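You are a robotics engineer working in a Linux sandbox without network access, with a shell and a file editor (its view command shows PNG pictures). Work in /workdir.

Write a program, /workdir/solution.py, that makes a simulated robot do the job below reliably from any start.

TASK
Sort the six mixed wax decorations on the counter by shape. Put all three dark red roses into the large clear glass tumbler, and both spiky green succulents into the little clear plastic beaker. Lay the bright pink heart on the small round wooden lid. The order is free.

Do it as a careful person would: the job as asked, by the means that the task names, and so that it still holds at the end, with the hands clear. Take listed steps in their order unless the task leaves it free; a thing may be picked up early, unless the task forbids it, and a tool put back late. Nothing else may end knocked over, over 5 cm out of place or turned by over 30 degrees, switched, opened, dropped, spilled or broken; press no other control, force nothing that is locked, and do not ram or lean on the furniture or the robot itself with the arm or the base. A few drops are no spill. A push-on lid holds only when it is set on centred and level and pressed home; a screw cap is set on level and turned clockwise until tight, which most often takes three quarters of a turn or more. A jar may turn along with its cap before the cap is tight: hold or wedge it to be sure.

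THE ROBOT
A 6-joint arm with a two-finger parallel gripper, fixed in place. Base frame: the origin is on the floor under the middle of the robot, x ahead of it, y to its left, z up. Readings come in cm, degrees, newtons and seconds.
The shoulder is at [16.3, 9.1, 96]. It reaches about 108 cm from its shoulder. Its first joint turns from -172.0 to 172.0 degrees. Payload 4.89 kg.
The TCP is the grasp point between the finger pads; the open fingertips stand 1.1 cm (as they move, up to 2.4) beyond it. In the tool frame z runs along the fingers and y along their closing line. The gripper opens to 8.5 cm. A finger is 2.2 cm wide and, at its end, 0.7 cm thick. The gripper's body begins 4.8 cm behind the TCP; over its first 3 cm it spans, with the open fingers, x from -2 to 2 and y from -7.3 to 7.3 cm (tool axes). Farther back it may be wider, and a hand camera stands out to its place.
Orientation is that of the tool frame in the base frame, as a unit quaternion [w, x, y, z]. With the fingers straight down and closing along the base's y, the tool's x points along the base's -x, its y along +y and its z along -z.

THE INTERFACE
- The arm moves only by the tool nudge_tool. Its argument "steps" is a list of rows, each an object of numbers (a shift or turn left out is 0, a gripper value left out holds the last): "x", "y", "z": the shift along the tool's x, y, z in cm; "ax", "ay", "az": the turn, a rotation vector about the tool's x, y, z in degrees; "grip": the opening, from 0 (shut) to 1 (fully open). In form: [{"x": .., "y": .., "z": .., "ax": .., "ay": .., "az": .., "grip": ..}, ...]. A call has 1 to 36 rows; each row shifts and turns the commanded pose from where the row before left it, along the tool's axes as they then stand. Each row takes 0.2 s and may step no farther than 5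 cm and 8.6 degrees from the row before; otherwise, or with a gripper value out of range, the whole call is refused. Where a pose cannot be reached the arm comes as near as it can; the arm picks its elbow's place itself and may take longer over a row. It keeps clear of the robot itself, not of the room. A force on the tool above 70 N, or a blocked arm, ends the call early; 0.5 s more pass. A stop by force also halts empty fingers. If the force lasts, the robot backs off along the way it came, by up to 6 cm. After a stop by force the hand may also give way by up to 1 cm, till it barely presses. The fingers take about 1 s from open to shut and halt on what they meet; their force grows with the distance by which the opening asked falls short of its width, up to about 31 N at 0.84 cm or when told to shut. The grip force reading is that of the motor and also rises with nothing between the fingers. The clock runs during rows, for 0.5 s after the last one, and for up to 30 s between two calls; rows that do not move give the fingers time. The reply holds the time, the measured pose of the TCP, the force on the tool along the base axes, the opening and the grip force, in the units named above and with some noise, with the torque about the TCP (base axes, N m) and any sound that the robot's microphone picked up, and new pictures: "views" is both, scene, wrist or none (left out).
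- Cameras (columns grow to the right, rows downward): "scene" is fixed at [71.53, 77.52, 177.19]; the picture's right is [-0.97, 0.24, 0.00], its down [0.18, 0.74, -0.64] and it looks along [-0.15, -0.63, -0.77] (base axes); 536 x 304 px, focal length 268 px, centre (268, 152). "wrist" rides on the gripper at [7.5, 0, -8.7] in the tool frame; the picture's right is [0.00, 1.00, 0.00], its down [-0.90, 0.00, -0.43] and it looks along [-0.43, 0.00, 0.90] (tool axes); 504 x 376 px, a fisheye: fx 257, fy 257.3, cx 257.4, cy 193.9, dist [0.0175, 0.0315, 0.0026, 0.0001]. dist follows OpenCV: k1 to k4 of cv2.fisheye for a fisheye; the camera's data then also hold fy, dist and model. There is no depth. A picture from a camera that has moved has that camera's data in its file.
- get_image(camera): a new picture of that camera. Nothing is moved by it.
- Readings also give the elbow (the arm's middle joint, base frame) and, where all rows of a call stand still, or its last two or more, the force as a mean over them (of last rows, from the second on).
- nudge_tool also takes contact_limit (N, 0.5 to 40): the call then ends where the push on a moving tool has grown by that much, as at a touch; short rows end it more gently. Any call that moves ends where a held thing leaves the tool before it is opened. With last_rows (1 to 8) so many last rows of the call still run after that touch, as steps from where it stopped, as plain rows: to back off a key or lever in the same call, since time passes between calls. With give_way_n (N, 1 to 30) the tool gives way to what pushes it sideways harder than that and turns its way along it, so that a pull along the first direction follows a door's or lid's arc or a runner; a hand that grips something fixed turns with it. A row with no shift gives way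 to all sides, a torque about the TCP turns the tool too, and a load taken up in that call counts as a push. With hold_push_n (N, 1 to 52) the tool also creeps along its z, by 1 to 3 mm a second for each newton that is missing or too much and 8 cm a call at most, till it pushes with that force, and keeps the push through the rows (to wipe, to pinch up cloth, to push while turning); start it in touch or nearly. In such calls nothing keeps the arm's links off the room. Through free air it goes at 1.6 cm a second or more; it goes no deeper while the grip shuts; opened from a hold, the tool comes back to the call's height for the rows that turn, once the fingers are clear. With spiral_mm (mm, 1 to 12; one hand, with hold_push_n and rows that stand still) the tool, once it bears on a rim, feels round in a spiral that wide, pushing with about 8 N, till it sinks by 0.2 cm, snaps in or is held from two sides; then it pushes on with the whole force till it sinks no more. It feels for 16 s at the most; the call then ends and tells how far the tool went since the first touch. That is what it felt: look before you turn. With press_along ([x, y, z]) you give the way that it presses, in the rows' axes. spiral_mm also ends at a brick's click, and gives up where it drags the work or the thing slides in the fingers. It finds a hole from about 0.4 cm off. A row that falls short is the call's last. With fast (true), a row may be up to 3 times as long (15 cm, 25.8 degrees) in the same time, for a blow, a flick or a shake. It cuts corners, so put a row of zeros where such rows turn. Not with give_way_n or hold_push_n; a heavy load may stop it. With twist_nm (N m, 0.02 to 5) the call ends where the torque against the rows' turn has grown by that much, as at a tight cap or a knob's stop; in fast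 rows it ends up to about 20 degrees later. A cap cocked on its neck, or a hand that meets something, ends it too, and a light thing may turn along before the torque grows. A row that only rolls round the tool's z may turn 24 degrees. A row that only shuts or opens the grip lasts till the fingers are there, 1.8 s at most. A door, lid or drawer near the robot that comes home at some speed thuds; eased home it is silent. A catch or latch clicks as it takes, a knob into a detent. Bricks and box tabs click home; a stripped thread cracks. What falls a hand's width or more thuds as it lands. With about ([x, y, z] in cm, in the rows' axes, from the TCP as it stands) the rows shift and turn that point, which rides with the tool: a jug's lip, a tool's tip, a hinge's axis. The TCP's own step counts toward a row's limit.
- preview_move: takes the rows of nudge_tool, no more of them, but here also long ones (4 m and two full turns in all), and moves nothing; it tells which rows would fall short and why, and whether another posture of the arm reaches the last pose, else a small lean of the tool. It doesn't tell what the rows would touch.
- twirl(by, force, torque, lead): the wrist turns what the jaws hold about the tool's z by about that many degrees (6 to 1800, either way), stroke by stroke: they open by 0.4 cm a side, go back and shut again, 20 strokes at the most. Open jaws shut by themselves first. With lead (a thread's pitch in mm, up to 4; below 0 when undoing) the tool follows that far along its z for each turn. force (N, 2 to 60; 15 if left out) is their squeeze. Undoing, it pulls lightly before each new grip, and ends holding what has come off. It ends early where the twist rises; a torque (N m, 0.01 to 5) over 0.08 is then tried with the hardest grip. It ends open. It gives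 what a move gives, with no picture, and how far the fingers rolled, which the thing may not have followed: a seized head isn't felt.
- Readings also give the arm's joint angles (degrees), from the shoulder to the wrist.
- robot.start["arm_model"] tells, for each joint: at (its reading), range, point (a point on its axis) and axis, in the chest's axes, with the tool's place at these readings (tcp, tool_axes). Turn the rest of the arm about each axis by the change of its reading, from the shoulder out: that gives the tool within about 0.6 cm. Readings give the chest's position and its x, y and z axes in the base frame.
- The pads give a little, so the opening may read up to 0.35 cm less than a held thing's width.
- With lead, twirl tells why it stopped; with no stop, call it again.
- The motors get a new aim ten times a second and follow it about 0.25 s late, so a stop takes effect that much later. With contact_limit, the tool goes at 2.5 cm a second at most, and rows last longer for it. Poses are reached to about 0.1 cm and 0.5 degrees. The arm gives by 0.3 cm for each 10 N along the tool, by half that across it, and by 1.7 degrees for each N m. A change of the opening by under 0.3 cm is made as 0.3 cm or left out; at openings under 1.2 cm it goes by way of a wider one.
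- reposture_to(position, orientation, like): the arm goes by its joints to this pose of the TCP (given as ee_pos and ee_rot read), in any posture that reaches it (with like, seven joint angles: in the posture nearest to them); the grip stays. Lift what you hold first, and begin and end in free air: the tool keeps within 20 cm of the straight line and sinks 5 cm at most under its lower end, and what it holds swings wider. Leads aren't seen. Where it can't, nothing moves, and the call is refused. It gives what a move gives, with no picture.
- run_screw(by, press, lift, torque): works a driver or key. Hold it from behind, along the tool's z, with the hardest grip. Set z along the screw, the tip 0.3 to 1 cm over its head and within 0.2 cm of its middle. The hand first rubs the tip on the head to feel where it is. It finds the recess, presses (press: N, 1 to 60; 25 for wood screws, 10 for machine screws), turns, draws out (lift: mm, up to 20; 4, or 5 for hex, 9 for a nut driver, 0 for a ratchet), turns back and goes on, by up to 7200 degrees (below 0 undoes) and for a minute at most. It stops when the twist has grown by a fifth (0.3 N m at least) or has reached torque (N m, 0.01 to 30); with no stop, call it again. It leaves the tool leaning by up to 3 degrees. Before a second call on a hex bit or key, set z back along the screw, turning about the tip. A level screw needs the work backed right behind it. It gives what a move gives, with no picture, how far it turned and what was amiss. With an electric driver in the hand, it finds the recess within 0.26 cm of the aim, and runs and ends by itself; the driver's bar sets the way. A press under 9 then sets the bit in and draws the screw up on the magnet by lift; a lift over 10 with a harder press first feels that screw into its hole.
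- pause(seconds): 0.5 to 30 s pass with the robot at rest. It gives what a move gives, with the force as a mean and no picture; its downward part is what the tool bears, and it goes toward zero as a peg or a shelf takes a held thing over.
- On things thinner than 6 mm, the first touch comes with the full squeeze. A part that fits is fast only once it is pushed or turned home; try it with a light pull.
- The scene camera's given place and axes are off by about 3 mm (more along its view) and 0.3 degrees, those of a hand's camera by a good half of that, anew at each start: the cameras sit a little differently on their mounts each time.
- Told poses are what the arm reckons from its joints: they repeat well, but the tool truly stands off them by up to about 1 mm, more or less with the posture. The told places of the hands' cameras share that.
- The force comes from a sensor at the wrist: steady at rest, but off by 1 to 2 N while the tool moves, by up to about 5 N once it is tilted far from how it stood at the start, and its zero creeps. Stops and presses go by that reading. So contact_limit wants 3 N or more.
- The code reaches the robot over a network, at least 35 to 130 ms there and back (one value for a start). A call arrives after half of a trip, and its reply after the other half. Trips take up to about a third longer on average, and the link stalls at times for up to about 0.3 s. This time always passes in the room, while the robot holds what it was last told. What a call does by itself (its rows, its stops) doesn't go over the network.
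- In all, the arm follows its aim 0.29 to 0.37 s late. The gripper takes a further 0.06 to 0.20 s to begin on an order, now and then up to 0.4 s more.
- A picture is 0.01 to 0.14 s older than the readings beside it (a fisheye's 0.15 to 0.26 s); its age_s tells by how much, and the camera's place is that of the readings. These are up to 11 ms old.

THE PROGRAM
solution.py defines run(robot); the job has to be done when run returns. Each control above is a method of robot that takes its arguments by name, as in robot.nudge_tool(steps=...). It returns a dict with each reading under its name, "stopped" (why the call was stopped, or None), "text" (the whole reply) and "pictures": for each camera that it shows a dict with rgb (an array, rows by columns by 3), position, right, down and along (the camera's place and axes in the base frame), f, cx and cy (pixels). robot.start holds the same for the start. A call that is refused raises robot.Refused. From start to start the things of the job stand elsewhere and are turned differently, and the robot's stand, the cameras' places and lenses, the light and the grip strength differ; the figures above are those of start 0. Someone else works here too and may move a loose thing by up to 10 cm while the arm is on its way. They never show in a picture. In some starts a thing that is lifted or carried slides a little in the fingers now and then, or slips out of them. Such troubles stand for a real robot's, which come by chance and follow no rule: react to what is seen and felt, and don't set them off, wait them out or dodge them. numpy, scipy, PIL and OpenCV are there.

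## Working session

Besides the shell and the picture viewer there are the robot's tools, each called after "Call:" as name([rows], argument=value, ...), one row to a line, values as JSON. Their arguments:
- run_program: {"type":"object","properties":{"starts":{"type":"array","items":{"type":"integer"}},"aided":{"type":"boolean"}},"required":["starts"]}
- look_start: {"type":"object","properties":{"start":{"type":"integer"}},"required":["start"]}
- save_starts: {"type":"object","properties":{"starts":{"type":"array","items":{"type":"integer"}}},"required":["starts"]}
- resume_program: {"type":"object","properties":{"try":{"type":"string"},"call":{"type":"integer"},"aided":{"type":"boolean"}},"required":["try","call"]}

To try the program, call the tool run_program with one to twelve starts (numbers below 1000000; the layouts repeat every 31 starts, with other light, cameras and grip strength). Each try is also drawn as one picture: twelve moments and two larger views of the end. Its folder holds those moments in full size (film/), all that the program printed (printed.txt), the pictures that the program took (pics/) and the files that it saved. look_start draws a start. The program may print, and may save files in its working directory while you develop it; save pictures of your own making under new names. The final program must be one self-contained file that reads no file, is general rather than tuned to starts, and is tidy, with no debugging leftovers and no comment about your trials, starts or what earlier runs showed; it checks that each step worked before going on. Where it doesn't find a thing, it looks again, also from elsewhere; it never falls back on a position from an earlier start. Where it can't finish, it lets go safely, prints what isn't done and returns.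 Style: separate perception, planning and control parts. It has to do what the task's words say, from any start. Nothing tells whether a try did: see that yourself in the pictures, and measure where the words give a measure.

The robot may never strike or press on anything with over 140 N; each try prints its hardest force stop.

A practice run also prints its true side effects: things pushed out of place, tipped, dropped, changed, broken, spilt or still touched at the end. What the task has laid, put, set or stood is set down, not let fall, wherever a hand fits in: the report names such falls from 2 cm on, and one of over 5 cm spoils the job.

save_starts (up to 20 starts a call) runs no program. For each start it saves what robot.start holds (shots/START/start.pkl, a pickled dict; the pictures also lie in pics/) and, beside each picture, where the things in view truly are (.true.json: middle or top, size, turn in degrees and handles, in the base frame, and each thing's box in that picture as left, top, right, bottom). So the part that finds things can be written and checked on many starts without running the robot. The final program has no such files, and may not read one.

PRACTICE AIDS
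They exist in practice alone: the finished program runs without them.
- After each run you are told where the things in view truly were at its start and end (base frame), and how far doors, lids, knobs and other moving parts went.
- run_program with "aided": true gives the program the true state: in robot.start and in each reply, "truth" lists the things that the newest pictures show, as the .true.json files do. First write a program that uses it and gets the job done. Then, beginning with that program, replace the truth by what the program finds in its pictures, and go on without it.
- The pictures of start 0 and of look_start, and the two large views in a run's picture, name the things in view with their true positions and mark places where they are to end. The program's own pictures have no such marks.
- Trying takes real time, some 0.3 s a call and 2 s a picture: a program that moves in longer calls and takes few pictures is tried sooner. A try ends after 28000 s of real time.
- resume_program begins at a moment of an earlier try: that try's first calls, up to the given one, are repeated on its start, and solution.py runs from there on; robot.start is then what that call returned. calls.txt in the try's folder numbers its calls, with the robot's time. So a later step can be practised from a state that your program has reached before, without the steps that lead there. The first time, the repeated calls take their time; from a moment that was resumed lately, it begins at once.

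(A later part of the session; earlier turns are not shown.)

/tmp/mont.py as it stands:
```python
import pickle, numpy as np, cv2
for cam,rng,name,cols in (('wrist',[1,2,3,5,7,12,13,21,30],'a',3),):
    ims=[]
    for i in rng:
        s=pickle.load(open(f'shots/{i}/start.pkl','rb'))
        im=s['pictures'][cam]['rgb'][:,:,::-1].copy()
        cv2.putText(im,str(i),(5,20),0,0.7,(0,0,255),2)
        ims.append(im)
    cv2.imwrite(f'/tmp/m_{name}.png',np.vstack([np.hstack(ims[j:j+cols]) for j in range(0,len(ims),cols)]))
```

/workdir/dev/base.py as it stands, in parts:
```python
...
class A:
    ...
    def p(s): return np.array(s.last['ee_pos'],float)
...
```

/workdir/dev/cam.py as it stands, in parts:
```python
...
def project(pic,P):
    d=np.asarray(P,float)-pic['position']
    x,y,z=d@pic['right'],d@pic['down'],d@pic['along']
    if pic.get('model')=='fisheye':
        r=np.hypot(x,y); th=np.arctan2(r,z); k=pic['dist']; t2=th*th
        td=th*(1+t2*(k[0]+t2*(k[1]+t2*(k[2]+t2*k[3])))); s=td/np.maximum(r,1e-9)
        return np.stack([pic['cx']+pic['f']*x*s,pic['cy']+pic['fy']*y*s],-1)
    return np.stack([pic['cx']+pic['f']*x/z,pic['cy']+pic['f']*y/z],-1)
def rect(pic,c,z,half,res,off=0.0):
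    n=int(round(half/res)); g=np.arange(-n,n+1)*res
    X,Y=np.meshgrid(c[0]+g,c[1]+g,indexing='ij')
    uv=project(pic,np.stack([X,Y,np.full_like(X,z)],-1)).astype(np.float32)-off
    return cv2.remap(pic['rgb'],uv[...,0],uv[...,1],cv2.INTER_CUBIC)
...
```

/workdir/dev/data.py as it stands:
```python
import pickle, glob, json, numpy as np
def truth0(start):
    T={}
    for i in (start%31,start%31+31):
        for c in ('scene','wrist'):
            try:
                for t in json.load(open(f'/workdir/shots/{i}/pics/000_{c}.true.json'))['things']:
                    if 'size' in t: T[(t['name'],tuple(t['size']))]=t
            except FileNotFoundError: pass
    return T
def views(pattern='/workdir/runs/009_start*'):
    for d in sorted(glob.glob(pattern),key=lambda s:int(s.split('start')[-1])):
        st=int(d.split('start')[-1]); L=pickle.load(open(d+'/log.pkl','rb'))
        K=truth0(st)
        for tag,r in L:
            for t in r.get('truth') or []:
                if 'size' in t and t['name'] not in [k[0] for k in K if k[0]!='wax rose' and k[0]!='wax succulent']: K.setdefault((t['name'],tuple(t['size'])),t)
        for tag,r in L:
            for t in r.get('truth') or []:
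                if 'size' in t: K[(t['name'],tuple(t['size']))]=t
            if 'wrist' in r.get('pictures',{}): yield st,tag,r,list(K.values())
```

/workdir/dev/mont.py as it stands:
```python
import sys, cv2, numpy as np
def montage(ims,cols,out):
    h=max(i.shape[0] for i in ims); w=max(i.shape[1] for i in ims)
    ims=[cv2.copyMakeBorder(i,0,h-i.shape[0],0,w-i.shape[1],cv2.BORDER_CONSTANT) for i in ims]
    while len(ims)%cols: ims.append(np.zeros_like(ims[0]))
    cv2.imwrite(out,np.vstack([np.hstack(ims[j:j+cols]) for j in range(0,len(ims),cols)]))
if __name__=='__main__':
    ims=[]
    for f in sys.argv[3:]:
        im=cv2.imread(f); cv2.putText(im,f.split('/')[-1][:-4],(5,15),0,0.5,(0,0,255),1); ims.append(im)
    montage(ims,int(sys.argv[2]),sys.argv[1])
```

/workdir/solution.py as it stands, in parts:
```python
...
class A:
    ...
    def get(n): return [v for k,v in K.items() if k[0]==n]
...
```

View /workdir/pics/m1.png

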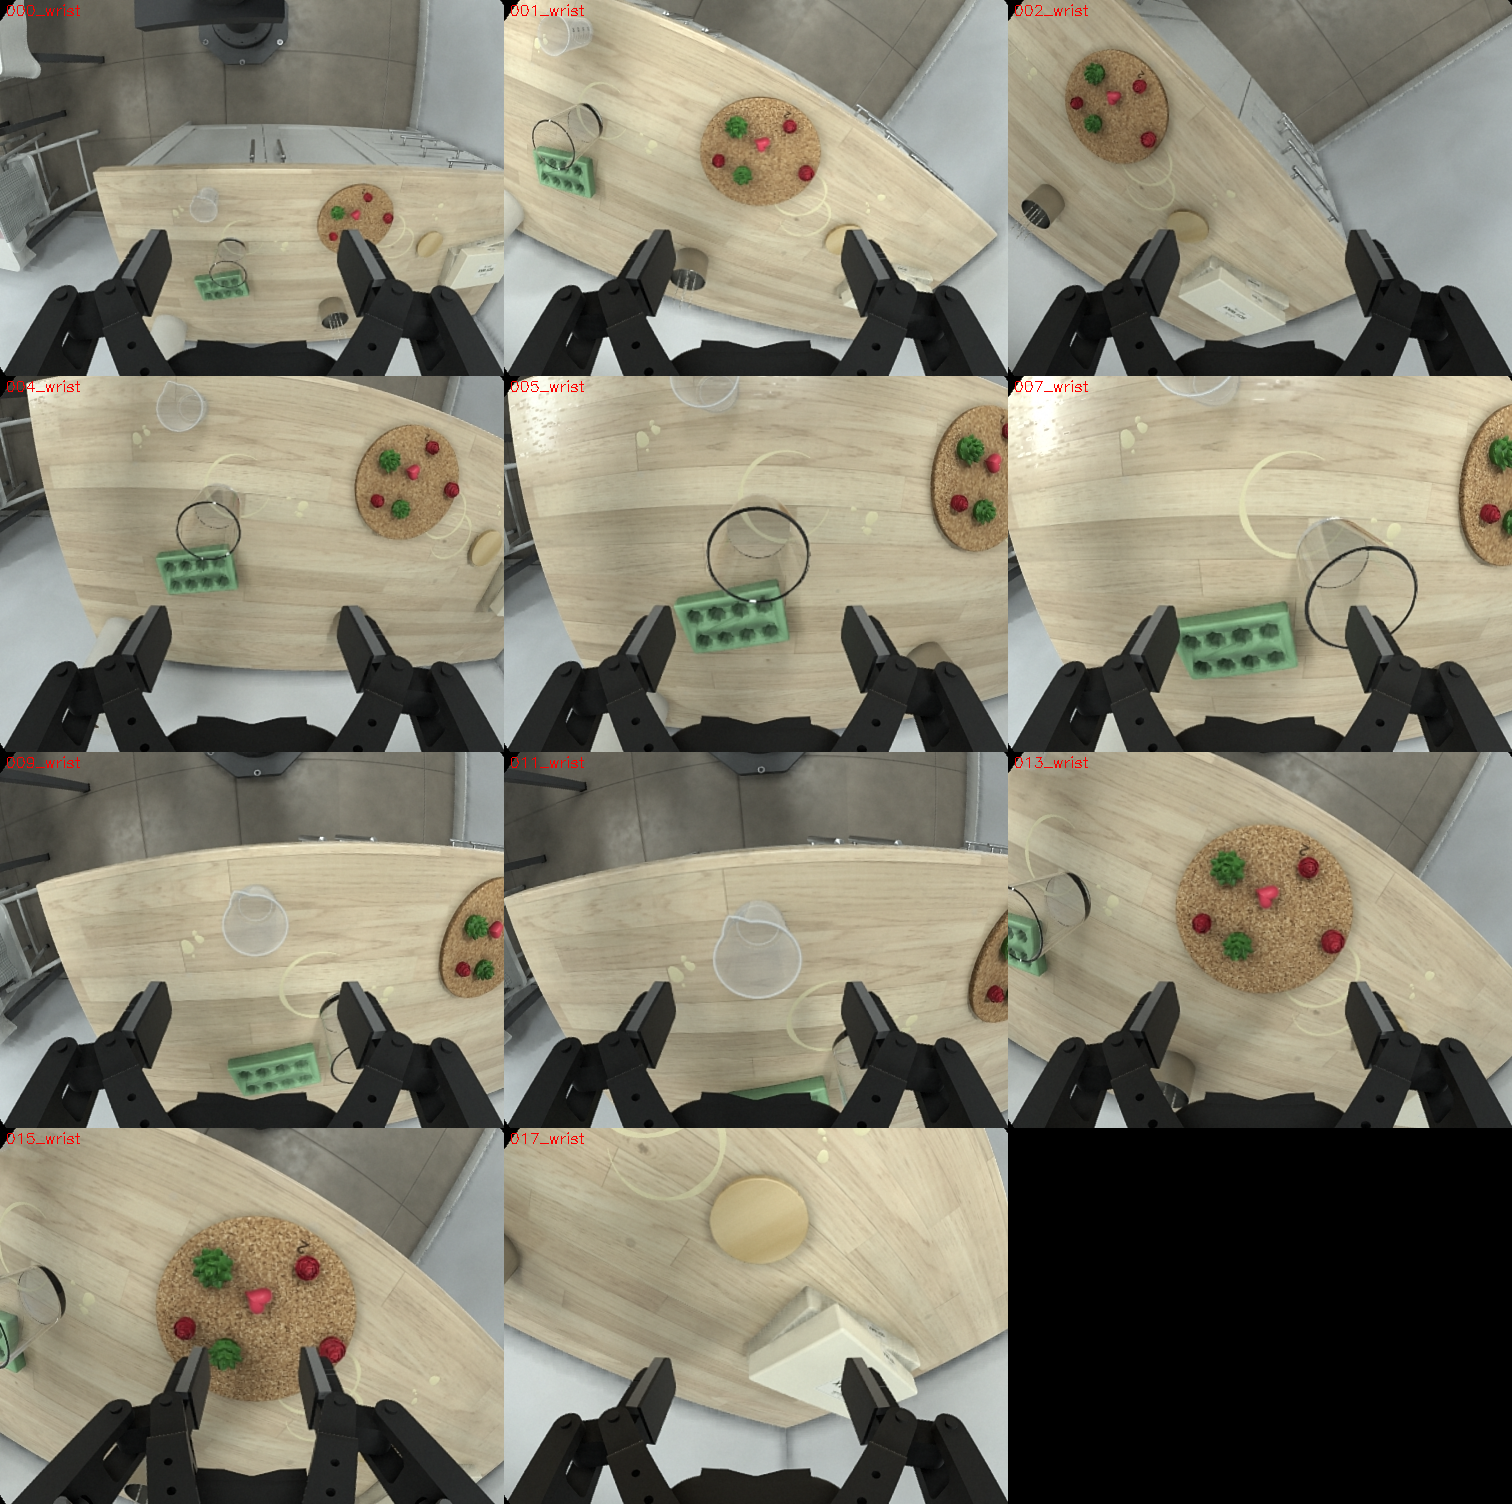

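```bash
cd /workdir; python3 - <<'E'
import sys; sys.path.insert(0,'dev')
from data import *
import collections
C=collections.Counter()
for s in range(31):
    for k in truth0(s): C[k[0]]+=1
print(C)
for s in range(31):
    T=truth0(s); g=lambda n:[np.array(t['centre'][:2]) for k,t in T.items() if k[0]==n]
    P=g('wax rose')+g('wax succulent')+g('wax heart')
    pol=lambda p:'%3.0f/%4.0f'%(np.hypot(p[0]-6,p[1]),np.degrees(np.arctan2(p[1],p[0]-6)))
    f=lambda n: pol(g(n)[0]) if g(n) else '   -    '
    md=lambda A,B: min([np.linalg.norm(a-b) for a in A for b in B] or [-1])
    print(s,len(P),'triv',pol(np.mean(P,0)),'rmax %.0f'%max(np.hypot(p[0]-6,p[1]) for p in P),'glass',f('candle glass'),'beak',f('plastic beaker'),'lid',f('wooden candle lid'),'P-g %.1f P-b %.1f P-l %.1f g-b %.1f'%(md(P,g('candle glass')),md(P,g('plastic beaker')),md(P,g('wooden candle lid')),md(g('candle glass'),g('plastic beaker'))))
E
ls runs/009_start1; ls shots/5/pics
```

```text
Counter({'wax rose': 93, 'wax succulent': 62, 'candle glass': 31, 'plastic beaker': 31, 'wax heart': 31, 'wooden candle lid': 31, 'number two cork trivet': 7, 'decoration mould': 2})
0 6 triv  55/  27 rmax 60 glass  54/   6 beak  78/   7 lid  86/  34 P-g 13.3 P-b 27.0 P-l 26.1 g-b 23.3
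1 6 triv  61/  28 rmax 65 glass  63/   1 beak  49/  -4 lid  83/  41 P-g 24.1 P-b 28.1 P-l 18.9 g-b 14.7
2 6 triv  59/  10 rmax 64 glass  47/ -13 beak  76/  -7 lid  77/  41 P-g 19.2 P-b 19.7 P-l 36.2 g-b 29.6
3 6 triv  65/  12 rmax 72 glass  59/ -14 beak  85/   1 lid  67/  37 P-g 23.6 P-b 18.4 P-l 21.7 g-b 31.6
4 6 triv  67/  14 rmax 72 glass  72/ -20 beak  80/   5 lid  75/  45 P-g 35.4 P-b 13.2 P-l 32.5 g-b 33.8
5 6 triv  66/  27 rmax 71 glass  56/  14 beak  83/  19 lid  89/  30 P-g 11.0 P-b 15.7 P-l 17.8 g-b 28.4
6 6 triv  75/  24 rmax 80 glass  68/   9 beak  72/  -9 lid  94/  52 P-g 13.8 P-b 36.5 P-l 39.1 g-b 22.7
7 6 triv  60/  19 rmax 66 glass  55/  -5 beak  77/  18 lid  74/  40 P-g 18.7 P-b 11.2 P-l 21.7 g-b 34.4
8 6 triv  74/  21 rmax 78 glass  69/ -19 beak  87/   5 lid  89/  35 P-g 42.3 P-b 20.4 P-l 19.4 g-b 37.6
9 6 triv  66/  10 rmax 71 glass  66/  -7 beak  73/ -15 lid  76/  28 P-g 13.8 P-b 25.3 P-l 18.1 g-b 11.6
10 6 triv  76/  15 rmax 82 glass  85/ -15 beak  79/   0 lid  80/  39 P-g 35.6 P-b 12.9 P-l 26.8 g-b 22.8
11 6 triv  71/   9 rmax 76 glass  72/ -14 beak  63/ -18 lid  85/  26 P-g 23.9 P-b 26.1 P-l 22.0 g-b 10.3
12 6 triv  67/  22 rmax 75 glass  72/  -3 beak  86/  11 lid  93/  49 P-g 23.3 P-b 17.2 P-l 38.0 g-b 23.0
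13 6 triv  71/  21 rmax 76 glass  51/  -2 beak  61/   5 lid  72/  36 P-g 24.4 P-b 15.6 P-l 13.8 g-b 11.5
14 6 triv  60/   1 rmax 65 glass  55/ -24 beak  69/ -17 lid  67/  23 P-g 18.8 P-b 16.3 P-l 19.8 g-b 15.8
15 6 triv  71/  26 rmax 76 glass  65/   8 beak  81/  11 lid  85/  42 P-g 16.0 P-b 16.2 P-l 19.9 g-b 16.9
16 6 triv  67/  14 rmax 73 glass  62/   0 beak  63/ -10 lid  66/  33 P-g 10.9 P-b 21.8 P-l 17.5 g-b 11.4
17 6 triv  74/  20 rmax 81 glass  59/  22 beak  68/  -1 lid  91/  27 P-g 10.1 P-b 20.5 P-l 12.2 g-b 26.7
18 6 triv  72/  26 rmax 77 glass  67/ -13 beak  83/  11 lid  88/  43 P-g 41.1 P-b 17.8 P-l 22.6 g-b 34.1
19 6 triv  73/  24 rmax 80 glass  66/   1 beak  74/   9 lid  83/  34 P-g 23.3 P-b 15.8 P-l 11.6 g-b 12.2
20 6 triv  68/  28 rmax 73 glass  59/ -14 beak  76/  13 lid  82/  50 P-g 41.3 P-b 16.1 P-l 25.5 g-b 35.8
21 6 triv  57/ -44 rmax 64 glass  55/ -62 beak  70/ -80 lid  78/ -27 P-g 11.6 P-b 34.8 P-l 23.8 g-b 24.0
22 6 triv  61/  19 rmax 66 glass  54/  -8 beak  85/   0 lid  80/  30 P-g 21.6 P-b 28.9 P-l 17.6 g-b 33.1
23 6 triv  63/  18 rmax 69 glass  60/ -19 beak  86/   5 lid  74/  46 P-g 33.4 P-b 22.5 P-l 27.5 g-b 39.7
24 6 triv  66/  18 rmax 73 glass  76/   3 beak  56/ -14 lid  71/  32 P-g 17.0 P-b 28.4 P-l 13.6 g-b 27.4
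25 6 triv  54/  22 rmax 58 glass  58/ -14 beak  58/   1 lid  76/  36 P-g 30.2 P-b 16.3 P-l 22.4 g-b 15.9
26 6 triv  60/  24 rmax 68 glass  57/ -16 beak  76/   9 lid  69/  37 P-g 34.8 P-b 16.9 P-l 13.1 g-b 34.6
27 6 triv  67/  18 rmax 73 glass  59/ -24 beak  72/ -11 lid  73/  41 P-g 39.5 P-b 29.4 P-l 21.4 g-b 19.1
28 6 triv  79/  18 rmax 84 glass  78/ -14 beak  73/   7 lid  91/  40 P-g 38.6 P-b 10.1 P-l 28.6 g-b 28.5
29 6 triv  73/  28 rmax 77 glass  71/   1 beak  59/  15 lid  74/  46 P-g 26.7 P-b 16.7 P-l 17.2 g-b 20.1
30 6 triv  78/  23 rmax 85 glass  59/  18 beak  77/  -9 lid  96/  47 P-g 16.3 P-b 36.3 P-l 35.1 g-b 36.0
calls.txt
film
film.png
log.pkl
pics
printed.txt
solution.py
000_scene.json
000_scene.png
000_scene.true.json
000_wrist.json
000_wrist.png
000_wrist.true.json
```

```bash
cd /workdir; cat > dev/t1.py <<'E'
import sys; sys.path.insert(0,'dev')
from data import *; from cam import *; from mont import montage
name,z,tags=sys.argv[1],float(sys.argv[2]),sys.argv[3].split(',')
ims=[]
for st,tag,r,T in views():
    if tag not in tags: continue
    pic=r['pictures']['wrist']
    for t in T:
        if t['name']==name:
            c=np.array(t['centre']); uv=project(pic,[c[0],c[1],z])
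            if not(0<uv[0]<504 and 0<uv[1]<300): continue
            im=rect(pic,c,z,8,0.1)[:,:,::-1].copy()
            cv2.putText(im,'%d %s'%(st,tag[:4]),(2,12),0,0.4,(0,0,255),1); ims.append(im)
montage(ims[:60],10,'pics/m1.png'); print(len(ims))
E
python3 dev/t1.py 'plastic beaker' 97.3 'survey,plastic beaker'; cp pics/m1.png pics/m2.png; python3 dev/t1.py 'wooden candle lid' 92.5 'survey,lid,start'; python3 - <<'E'
import sys; sys.path.insert(0,'/workdir/dev')
from data import *
print(set(tag for st,tag,r,T in views()))
E
```

```text
47
50
{'trivet', 'plastic beaker', 'lid', 'start', 'candle glass', 'survey', 'heart'}
```

View /workdir/pics/m2.png

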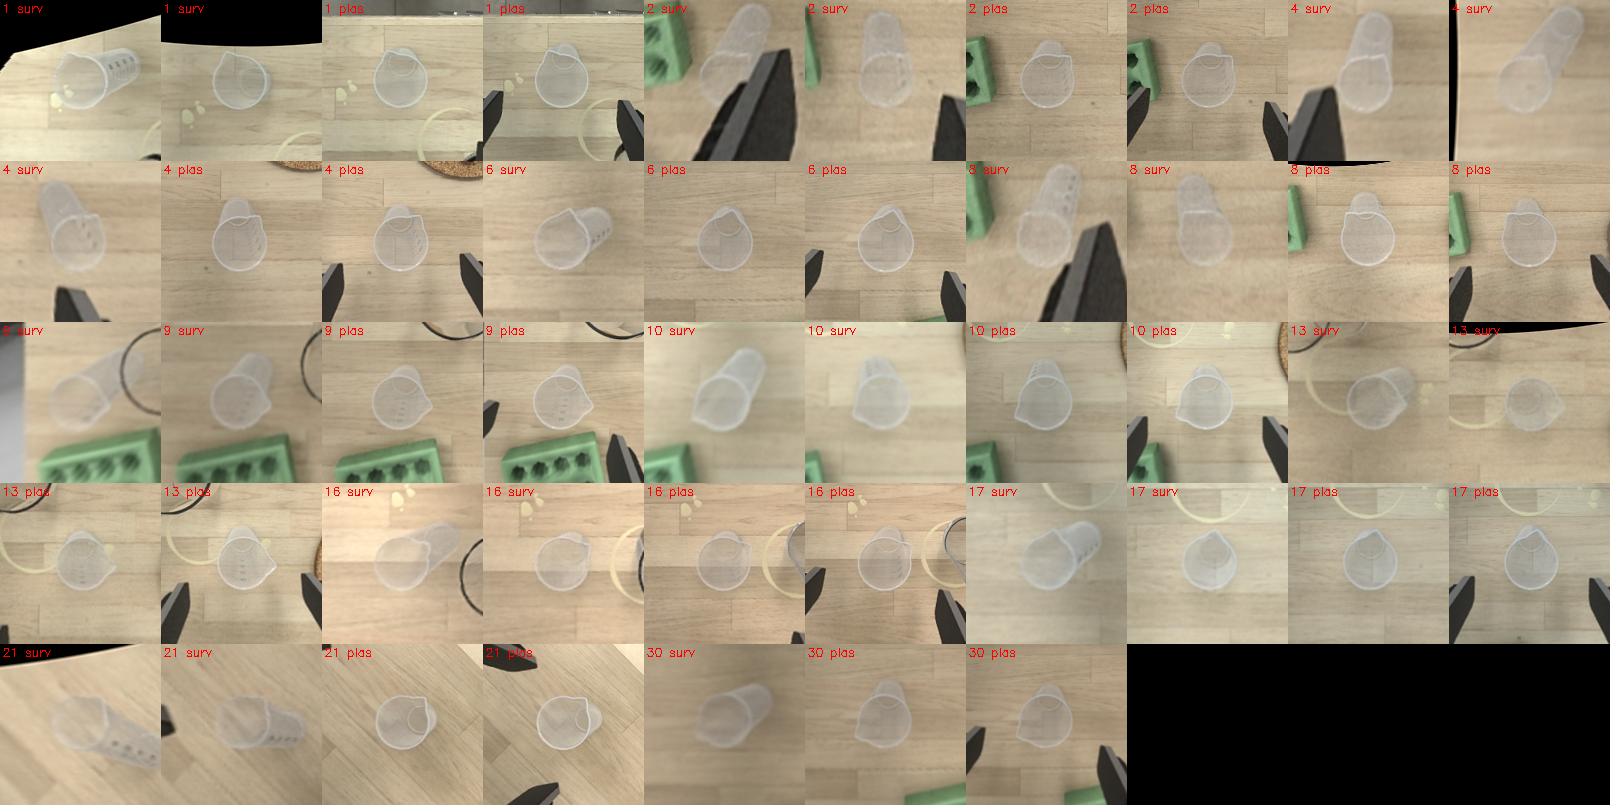

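View /workdir/pics/m1.png

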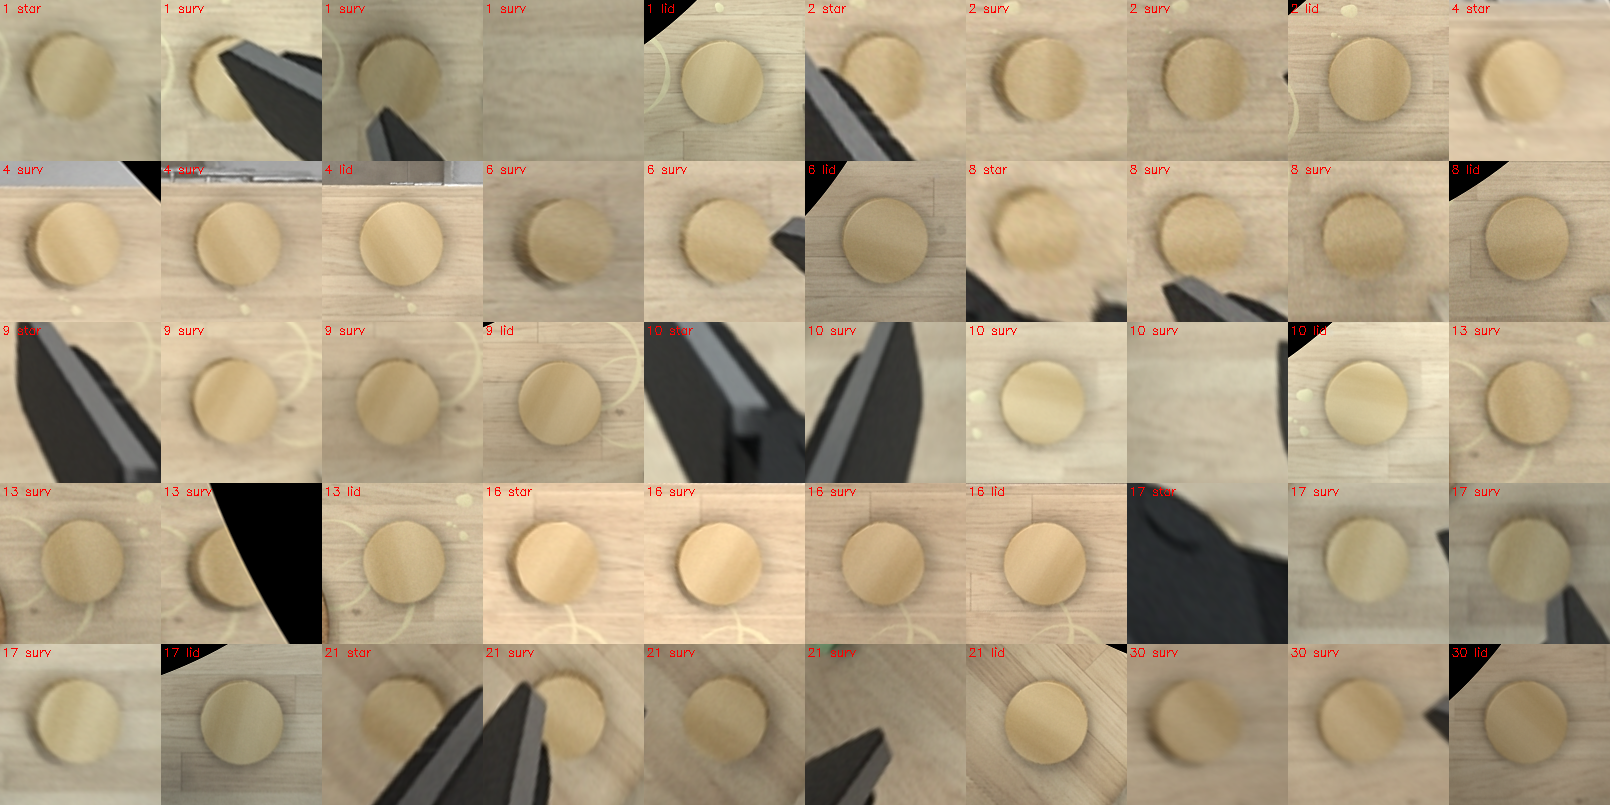

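```bash
cd /workdir; python3 - <<'E'
import sys; sys.path.insert(0,'/workdir/dev')
from data import *
for st,tag,r,T in views():
    for t in r.get('truth') or []:
        if t['name']=='wooden candle lid' and st in (1,10,21): print(st,tag,t['centre'],t['size'])
names=set()
for st,tag,r,T in views():
    for t in r.get('truth') or []: names.add(t['name'])
print(names)
E
ls runs/008_start0/pics runs/008_start0/film; cat runs/008_start0/printed.txt | head -120
```

```text
1 start [68.8, 53.9, 91.7] [8.4, 8.4, 1.5]
1 survey [68.8, 53.9, 91.7] [8.4, 8.4, 1.5]
1 survey [68.8, 53.9, 91.7] [8.4, 8.4, 1.5]
1 survey [68.8, 53.9, 91.7] [8.4, 8.4, 1.5]
1 survey [98.3, 13.6, 141.7] [8.4, 8.4, 1.5]
1 candle glass [68.8, 53.9, 91.7] [8.4, 8.4, 1.5]
1 candle glass [68.8, 53.9, 91.7] [8.4, 8.4, 1.5]
1 plastic beaker [68.8, 53.9, 91.7] [8.4, 8.4, 1.5]
1 plastic beaker [68.8, 53.9, 91.7] [8.4, 8.4, 1.5]
1 trivet [68.8, 53.9, 91.7] [8.4, 8.4, 1.5]
1 heart [68.8, 53.9, 91.7] [8.4, 8.4, 1.5]
1 lid [68.8, 53.9, 91.7] [8.4, 8.4, 1.5]
10 start [67.7, 50.3, 91.7] [8.4, 8.4, 1.5]
10 survey [67.7, 50.3, 91.7] [8.4, 8.4, 1.5]
10 survey [108.3, 3.6, 141.7] [8.4, 8.4, 1.5]
10 survey [67.7, 50.3, 91.7] [8.4, 8.4, 1.5]
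10 survey [67.7, 50.3, 91.7] [8.4, 8.4, 1.5]
10 survey [108.3, 3.6, 141.7] [8.4, 8.4, 1.5]
10 candle glass [67.7, 50.3, 91.7] [8.4, 8.4, 1.5]
10 candle glass [67.7, 50.3, 91.7] [8.4, 8.4, 1.5]
10 plastic beaker [67.7, 50.3, 91.7] [8.4, 8.4, 1.5]
10 plastic beaker [67.7, 50.3, 91.7] [8.4, 8.4, 1.5]
10 trivet [67.7, 50.3, 91.7] [8.4, 8.4, 1.5]
10 heart [67.7, 50.3, 91.7] [8.4, 8.4, 1.5]
10 lid [67.7, 50.3, 91.7] [8.4, 8.4, 1.5]
21 start [75.1, -35.8, 91.7] [8.4, 8.4, 1.5]
21 survey [75.1, -35.8, 91.7] [8.4, 8.4, 1.5]
21 survey [75.1, -35.8, 91.7] [8.4, 8.4, 1.5]
21 survey [75.1, -35.8, 91.7] [8.4, 8.4, 1.5]
21 survey [50.8, -67.0, 141.7] [8.4, 8.4, 1.5]
21 candle glass [75.1, -35.8, 91.7] [8.4, 8.4, 1.5]
21 candle glass [75.1, -35.8, 91.7] [8.4, 8.4, 1.5]
21 plastic beaker [75.1, -35.8, 91.7] [8.4, 8.4, 1.5]
21 plastic beaker [75.1, -35.8, 91.7] [8.4, 8.4, 1.5]
21 trivet [75.1, -35.8, 91.7] [8.4, 8.4, 1.5]
21 heart [75.1, -35.8, 91.7] [8.4, 8.4, 1.5]
21 lid [75.1, -35.8, 91.7] [8.4, 8.4, 1.5]
{'wooden candle lid', 'number two cork trivet', 'soy wax slab', 'top wax counter drawer', 'candle glass', 'decoration mould', 'wax heart', 'kitchen roll', 'second wax counter drawer', 'lemon candle', 'cedar candle', 'wax succulent', 'wick tin', 'candle wick', 'wax rose', 'plastic beaker'}
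runs/008_start0/film:
00_0s.png
01_11s.png
02_22s.png
03_34s.png
04_45s.png
05_57s.png
06_70s.png
07_81s.png
08_93s.png
09_105s.png
10_112s.png
11_114s.png

runs/008_start0/pics:
000_scene.json
000_scene.png
000_wrist.json
000_wrist.png
012_wrist.json
012_wrist.png
014_wrist.json
014_wrist.png
027_wrist.json
027_wrist.png
029_wrist.json
029_wrist.png
037_wrist.json
037_wrist.png
040_wrist.json
040_wrist.png
041_wrist.json
041_wrist.png
052_wrist.json
052_wrist.png
055_wrist.json
055_wrist.png
056_wrist.json
056_wrist.png
067_wrist.json
067_wrist.png
070_wrist.json
070_wrist.png
071_wrist.json
071_wrist.png
090_scene.json
090_scene.png
090_wrist.json
090_wrist.png
091_scene.json
091_scene.png
091_wrist.json
091_wrist.png
092_scene.json
092_scene.png
092_wrist.json
092_wrist.png
over t 3.2 aim [ 58.  20. 112.] at [58.0, 20.11, 112.04] rot err 0.11 F [0.1, -0.5, -0.3] gap 8.52 0.0 
up t 4.5 aim [ 58.  20. 103.] at [58.06, 20.1, 103.06] rot err 0.11 F [0.1, -0.1, 0.1] gap 8.52 0.1 
succ t 5.6 aim [ 57.3  24.7 103. ] at [57.37, 24.74, 103.03] rot err 0.16 F [0.1, -0.1, 0.1] gap 5.04 0.1 
tip t 6.9 aim [57.3  24.7  94.85] at [57.38, 24.76, 94.93] rot err 0.11 F [0.6, 0.0, 0.0] gap 5.04 0.1 
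   ask 3.70 gap 3.72 force 0.1 Fz -0.5 t 8.1
   ask 3.39 gap 3.44 force 0.0 Fz -0.3 t 9.6
   ask 3.08 gap 3.40 force 17.5 Fz 0.0 t 11.1
lift t 12.4 aim [ 57.3  24.7 103. ] at [57.31, 24.77, 103.06] rot err 0.11 F [0.6, -0.2, -0.5] gap 3.4 17.3 
carry t 14.7 aim [ 83.1   8.9 103. ] at [83.16, 8.91, 103.13] rot err 0.16 F [-0.1, -0.6, -0.1] gap 3.4 18.0 
down t 16.1 aim [83.1   8.9  99.75] at [83.12, 8.95, 99.88] rot err 0.0 F [0.4, -0.3, 0.2] gap 3.4 17.4 
   ask 3.80 gap 3.84 force 0.1 Fz -0.2 t 17.8
up t 18.8 aim [ 83.1   8.9 103. ] at [83.09, 8.92, 103.05] rot err 0.0 F [0.7, 0.2, 0.3] gap 3.84 0.0 
succ t 20.8 aim [ 58.   18.9 103. ] at [57.92, 18.98, 103.07] rot err 0.11 F [0.2, 0.1, -0.6] gap 5.04 0.1 
tip t 22.1 aim [58.   18.9  94.85] at [58.0, 18.95, 94.95] rot err 0.11 F [0.2, -0.5, 0.3] gap 5.04 0.0 
   ask 3.70 gap 3.76 force 0.0 Fz -0.2 t 23.4
   ask 3.39 gap 3.44 force 0.1 Fz 0.0 t 24.9
   ask 3.08 gap 3.28 force 30.1 Fz -0.1 t 26.4
   ask 3.43 gap 3.40 force 0.1 Fz 0.3 t 27.9
   ask 2.98 gap 3.28 force 17.5 Fz 0.2 t 29.2
lift t 30.5 aim [ 58.   18.9 103. ] at [57.99, 18.95, 103.17] rot err 0.0 F [-0.1, 0.0, -0.3] gap 3.28 17.4 
carry t 32.6 aim [ 83.1   8.9 103. ] at [83.07, 8.95, 103.07] rot err 0.11 F [0.5, -0.1, -0.4] gap 3.28 17.6 
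down t 34.0 aim [83.1   8.9  99.75] at [83.14, 8.93, 99.78] rot err 0.0 F [-0.5, -0.2, -0.5] gap 3.28 17.3 
   ask 3.68 gap 3.72 force 0.0 Fz 0.1 t 35.1
up t 36.2 aim [ 83.1   8.9 104. ] at [83.1, 8.93, 104.09] rot err 0.0 F [0.3, 0.2, 0.1] gap 3.72 0.3 
rose t 38.7 aim [ 51.7  25.8 104. ] at [51.63, 25.91, 104.11] rot err 0.26 F [-0.1, -0.2, -0.5] gap 4.52 0.1 
tip t 40.2 aim [51.7  25.8  94.75] at [51.71, 25.8, 94.79] rot err 0.11 F [0.7, 0.0, 0.1] gap 4.52 0.1 
   ask 3.20 gap 3.24 force 0.0 Fz 0.1 t 41.5
   ask 2.89 gap 2.96 force 0.5 Fz 0.0 t 43.0
   ask 2.58 gap 2.92 force 8.0 Fz 0.4 t 44.1
lift t 45.4 aim [ 51.7  25.8 104. ] at [51.68, 25.85, 104.1] rot err 0.0 F [0.3, -0.5, -0.1] gap 2.92 7.7 
carry t 47.3 aim [ 60.    5.8 104. ] at [60.0, 5.8, 104.12] rot err 0.26 F [0.4, -0.6, -0.4] gap 2.92 8.6 
down t 49.2 aim [60.   5.8 98.6] at [59.99, 5.83, 98.66] rot err 0.11 F [0.0, 0.0, 0.1] gap 2.92 8.2 
   ask 3.42 gap 3.40 force 0.1 Fz 0.1 t 50.3
up t 51.4 aim [ 60.    5.8 104. ] at [59.95, 5.83, 104.08] rot err 0.0 F [0.2, -0.4, -0.3] gap 3.4 0.0 
rose t 52.8 aim [ 52.8  18.8 104. ] at [52.75, 18.95, 104.12] rot err 0.23 F [0.5, -0.3, -0.1] gap 4.52 0.1 
tip t 54.3 aim [52.8  18.8  94.75] at [52.83, 18.89, 94.88] rot err 0.11 F [0.4, -0.2, 0.3] gap 4.52 0.0 
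   ask 3.20 gap 3.20 force 0.0 Fz 0.0 t 55.4
   ask 2.89 gap 2.92 force 0.1 Fz 0.1 t 56.9
   ask 2.58 gap 2.60 force 0.0 Fz 0.4 t 57.8
   ask 2.27 gap 2.32 force 0.2 Fz 0.1 t 59.3
   ask 1.96 gap 2.32 force 8.6 Fz 0.3 t 60.4
lift t 61.7 aim [ 52.8  18.8 104. ] at [52.76, 18.89, 104.08] rot err 0.0 F [0.5, -0.4, -0.7] gap 2.32 8.7 
carry t 63.2 aim [ 60.    5.8 104. ] at [59.98, 5.81, 104.05] rot err 0.26 F [0.4, -0.1, -0.6] gap 2.32 8.4 
down t 65.1 aim [60.   5.8 98.6] at [59.96, 5.87, 98.65] rot err 0.11 F [0.1, -0.1, -0.6] gap 2.32 8.6 
   ask 2.82 gap 2.80 force 0.0 Fz -0.5 t 66.2
up t 67.3 aim [ 60.    5.8 104. ] at [59.93, 5.9, 104.11] rot err 0.0 F [0.2, -0.3, -0.2] gap 2.8 0.1 
rose t 70.2 aim [ 58.1  30.6 104. ] at [58.09, 30.66, 104.1] rot err 0.11 F [0.2, -0.5, -0.2] gap 4.48 0.0 
tip t 71.7 aim [58.1  30.6  94.75] at [58.19, 30.58, 94.87] rot err 0.11 F [0.2, -0.6, 0.4] gap 4.48 0.1 
   ask 3.20 gap 3.20 force 0.0 Fz 0.3 t 73.8
   ask 2.89 gap 2.88 force 0.0 Fz 0.4 t 75.3
   ask 2.58 gap 2.60 force 0.1 Fz 0.1 t 76.8
   ask 2.27 gap 2.32 force 0.1 Fz 0.1 t 78.4
   ask 1.96 gap 2.28 force 8.9 Fz 0.0 t 79.7
lift t 81.0 aim [ 58.1  30.6 104. ] at [58.04, 30.68, 104.18] rot err 0.0 F [0.2, -0.6, 0.0] gap 2.28 8.7 
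carry t 83.1 aim [ 60.    5.8 104. ] at [59.98, 5.87, 104.08] rot err 0.23 F [0.1, 0.1, 0.1] gap 2.28 8.3 
down t 85.0 aim [60.   5.8 98.6] at [60.05, 5.86, 99.03] rot err 0.23 F [0.3, -0.3, 9.0] gap 2.28 9.1 
   ask 2.78 gap 2.76 force 0.1 Fz 0.3 t 86.9
up t 88.0 aim [ 60.    5.8 104. ] at [59.94, 5.89, 104.08] rot err 0.0 F [0.2, 0.4, -0.5] gap 2.76 0.2 
heart t 90.1 aim [ 51.5  31.  104. ] at [51.5, 31.15, 104.1] rot err 0.32 F [0.1, 0.0, -0.1] gap 4.48 0.1 
tip t 91.6 aim [51.5 31.  94.7] at [51.49, 31.08, 94.8] rot err 0.13 F [0.3, 0.6, -0.6] gap 4.48 0.1 
   ask 3.00 gap 2.96 force 0.1 Fz 0.0 t 92.9
   ask 2.69 gap 2.68 force 0.1 Fz 0.0 t 94.4
   ask 2.38 gap 2.44 force 0.9 Fz 2.7 t 95.9
   ask 2.07 gap 1.96 force 21.1 Fz 10.8 t 97.0
   ask 1.76 gap 1.96 force 15.4 Fz 7.5 t 98.3
   ask 2.11 gap 2.08 force 0.5 Fz 0.8 t 99.8
   ask 1.66 gap 2.04 force 0.0 Fz 0.9 t 101.9
lift t 102.8 aim [ 51.5  31.  100. ] at [51.49, 31.06, 98.77] rot err 0.42 F [0.5, 0.0, 0.3] gap 1.68 0.2 stopped in row 2: the held thing left the tool; the commande
carry t 105.3 aim [ 77.9  47.6 100. ] at [77.98, 47.56, 100.15] rot err 0.26 F [-0.2, -0.1, 0.3] gap 1.68 0.0 
down t 107.0 aim [77.9 47.6 95.3] at [77.94, 47.55, 95.49] rot err 0.26 F [0.4, -0.2, 0.4] gap 1.68 0.1 
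grip 0.47058823529411764 t 108.3 at [77.94, 47.55, 95.47] F [0.6, -0.3, 0.4] gap 3.96 0.1 
up t 109.3 aim [ 77.9  47.6 102. ] at [77.97, 47.57, 102.23] rot err 0.42 F [0.0, 0.0, 0.0] gap 3.96 0.1 
up t 112.2 aim [ 79.1   8.9 106. ] at [79.01, 8.82, 106.03] rot err 0.44 F [0.2, -0.2, -0.5] gap 8.52 0.1 
up t 113.7 aim [ 64.    5.8 108. ] at [63.86, 5.74, 107.93] rot err 0.62 F [0.4, 0.2, 0.4] gap 8.52 0.2 
```

```bash
cd /workdir; sed -i "s/if 'size' in t: T\[/if 'size' in t and t['centre'][2]<120: T[/; s/if 'size' in t and t\['name'\] not in/if 'size' in t and t['centre'][2]<120 and t['name'] not in/; s/if 'size' in t: K\[/if 'size' in t and t['centre'][2]<120: K[/" dev/data.py; p=runs/008_start0/pics; python3 dev/mont.py pics/m1.png 3 $p/012_wrist.png $p/014_wrist.png $p/027_wrist.png $p/037_wrist.png $p/040_wrist.png $p/055_wrist.png $p/067_wrist.png $p/091_wrist.png $p/092_wrist.png $p/090_scene.png $p/091_scene.png $p/092_scene.png
```

```text
(no output)
```

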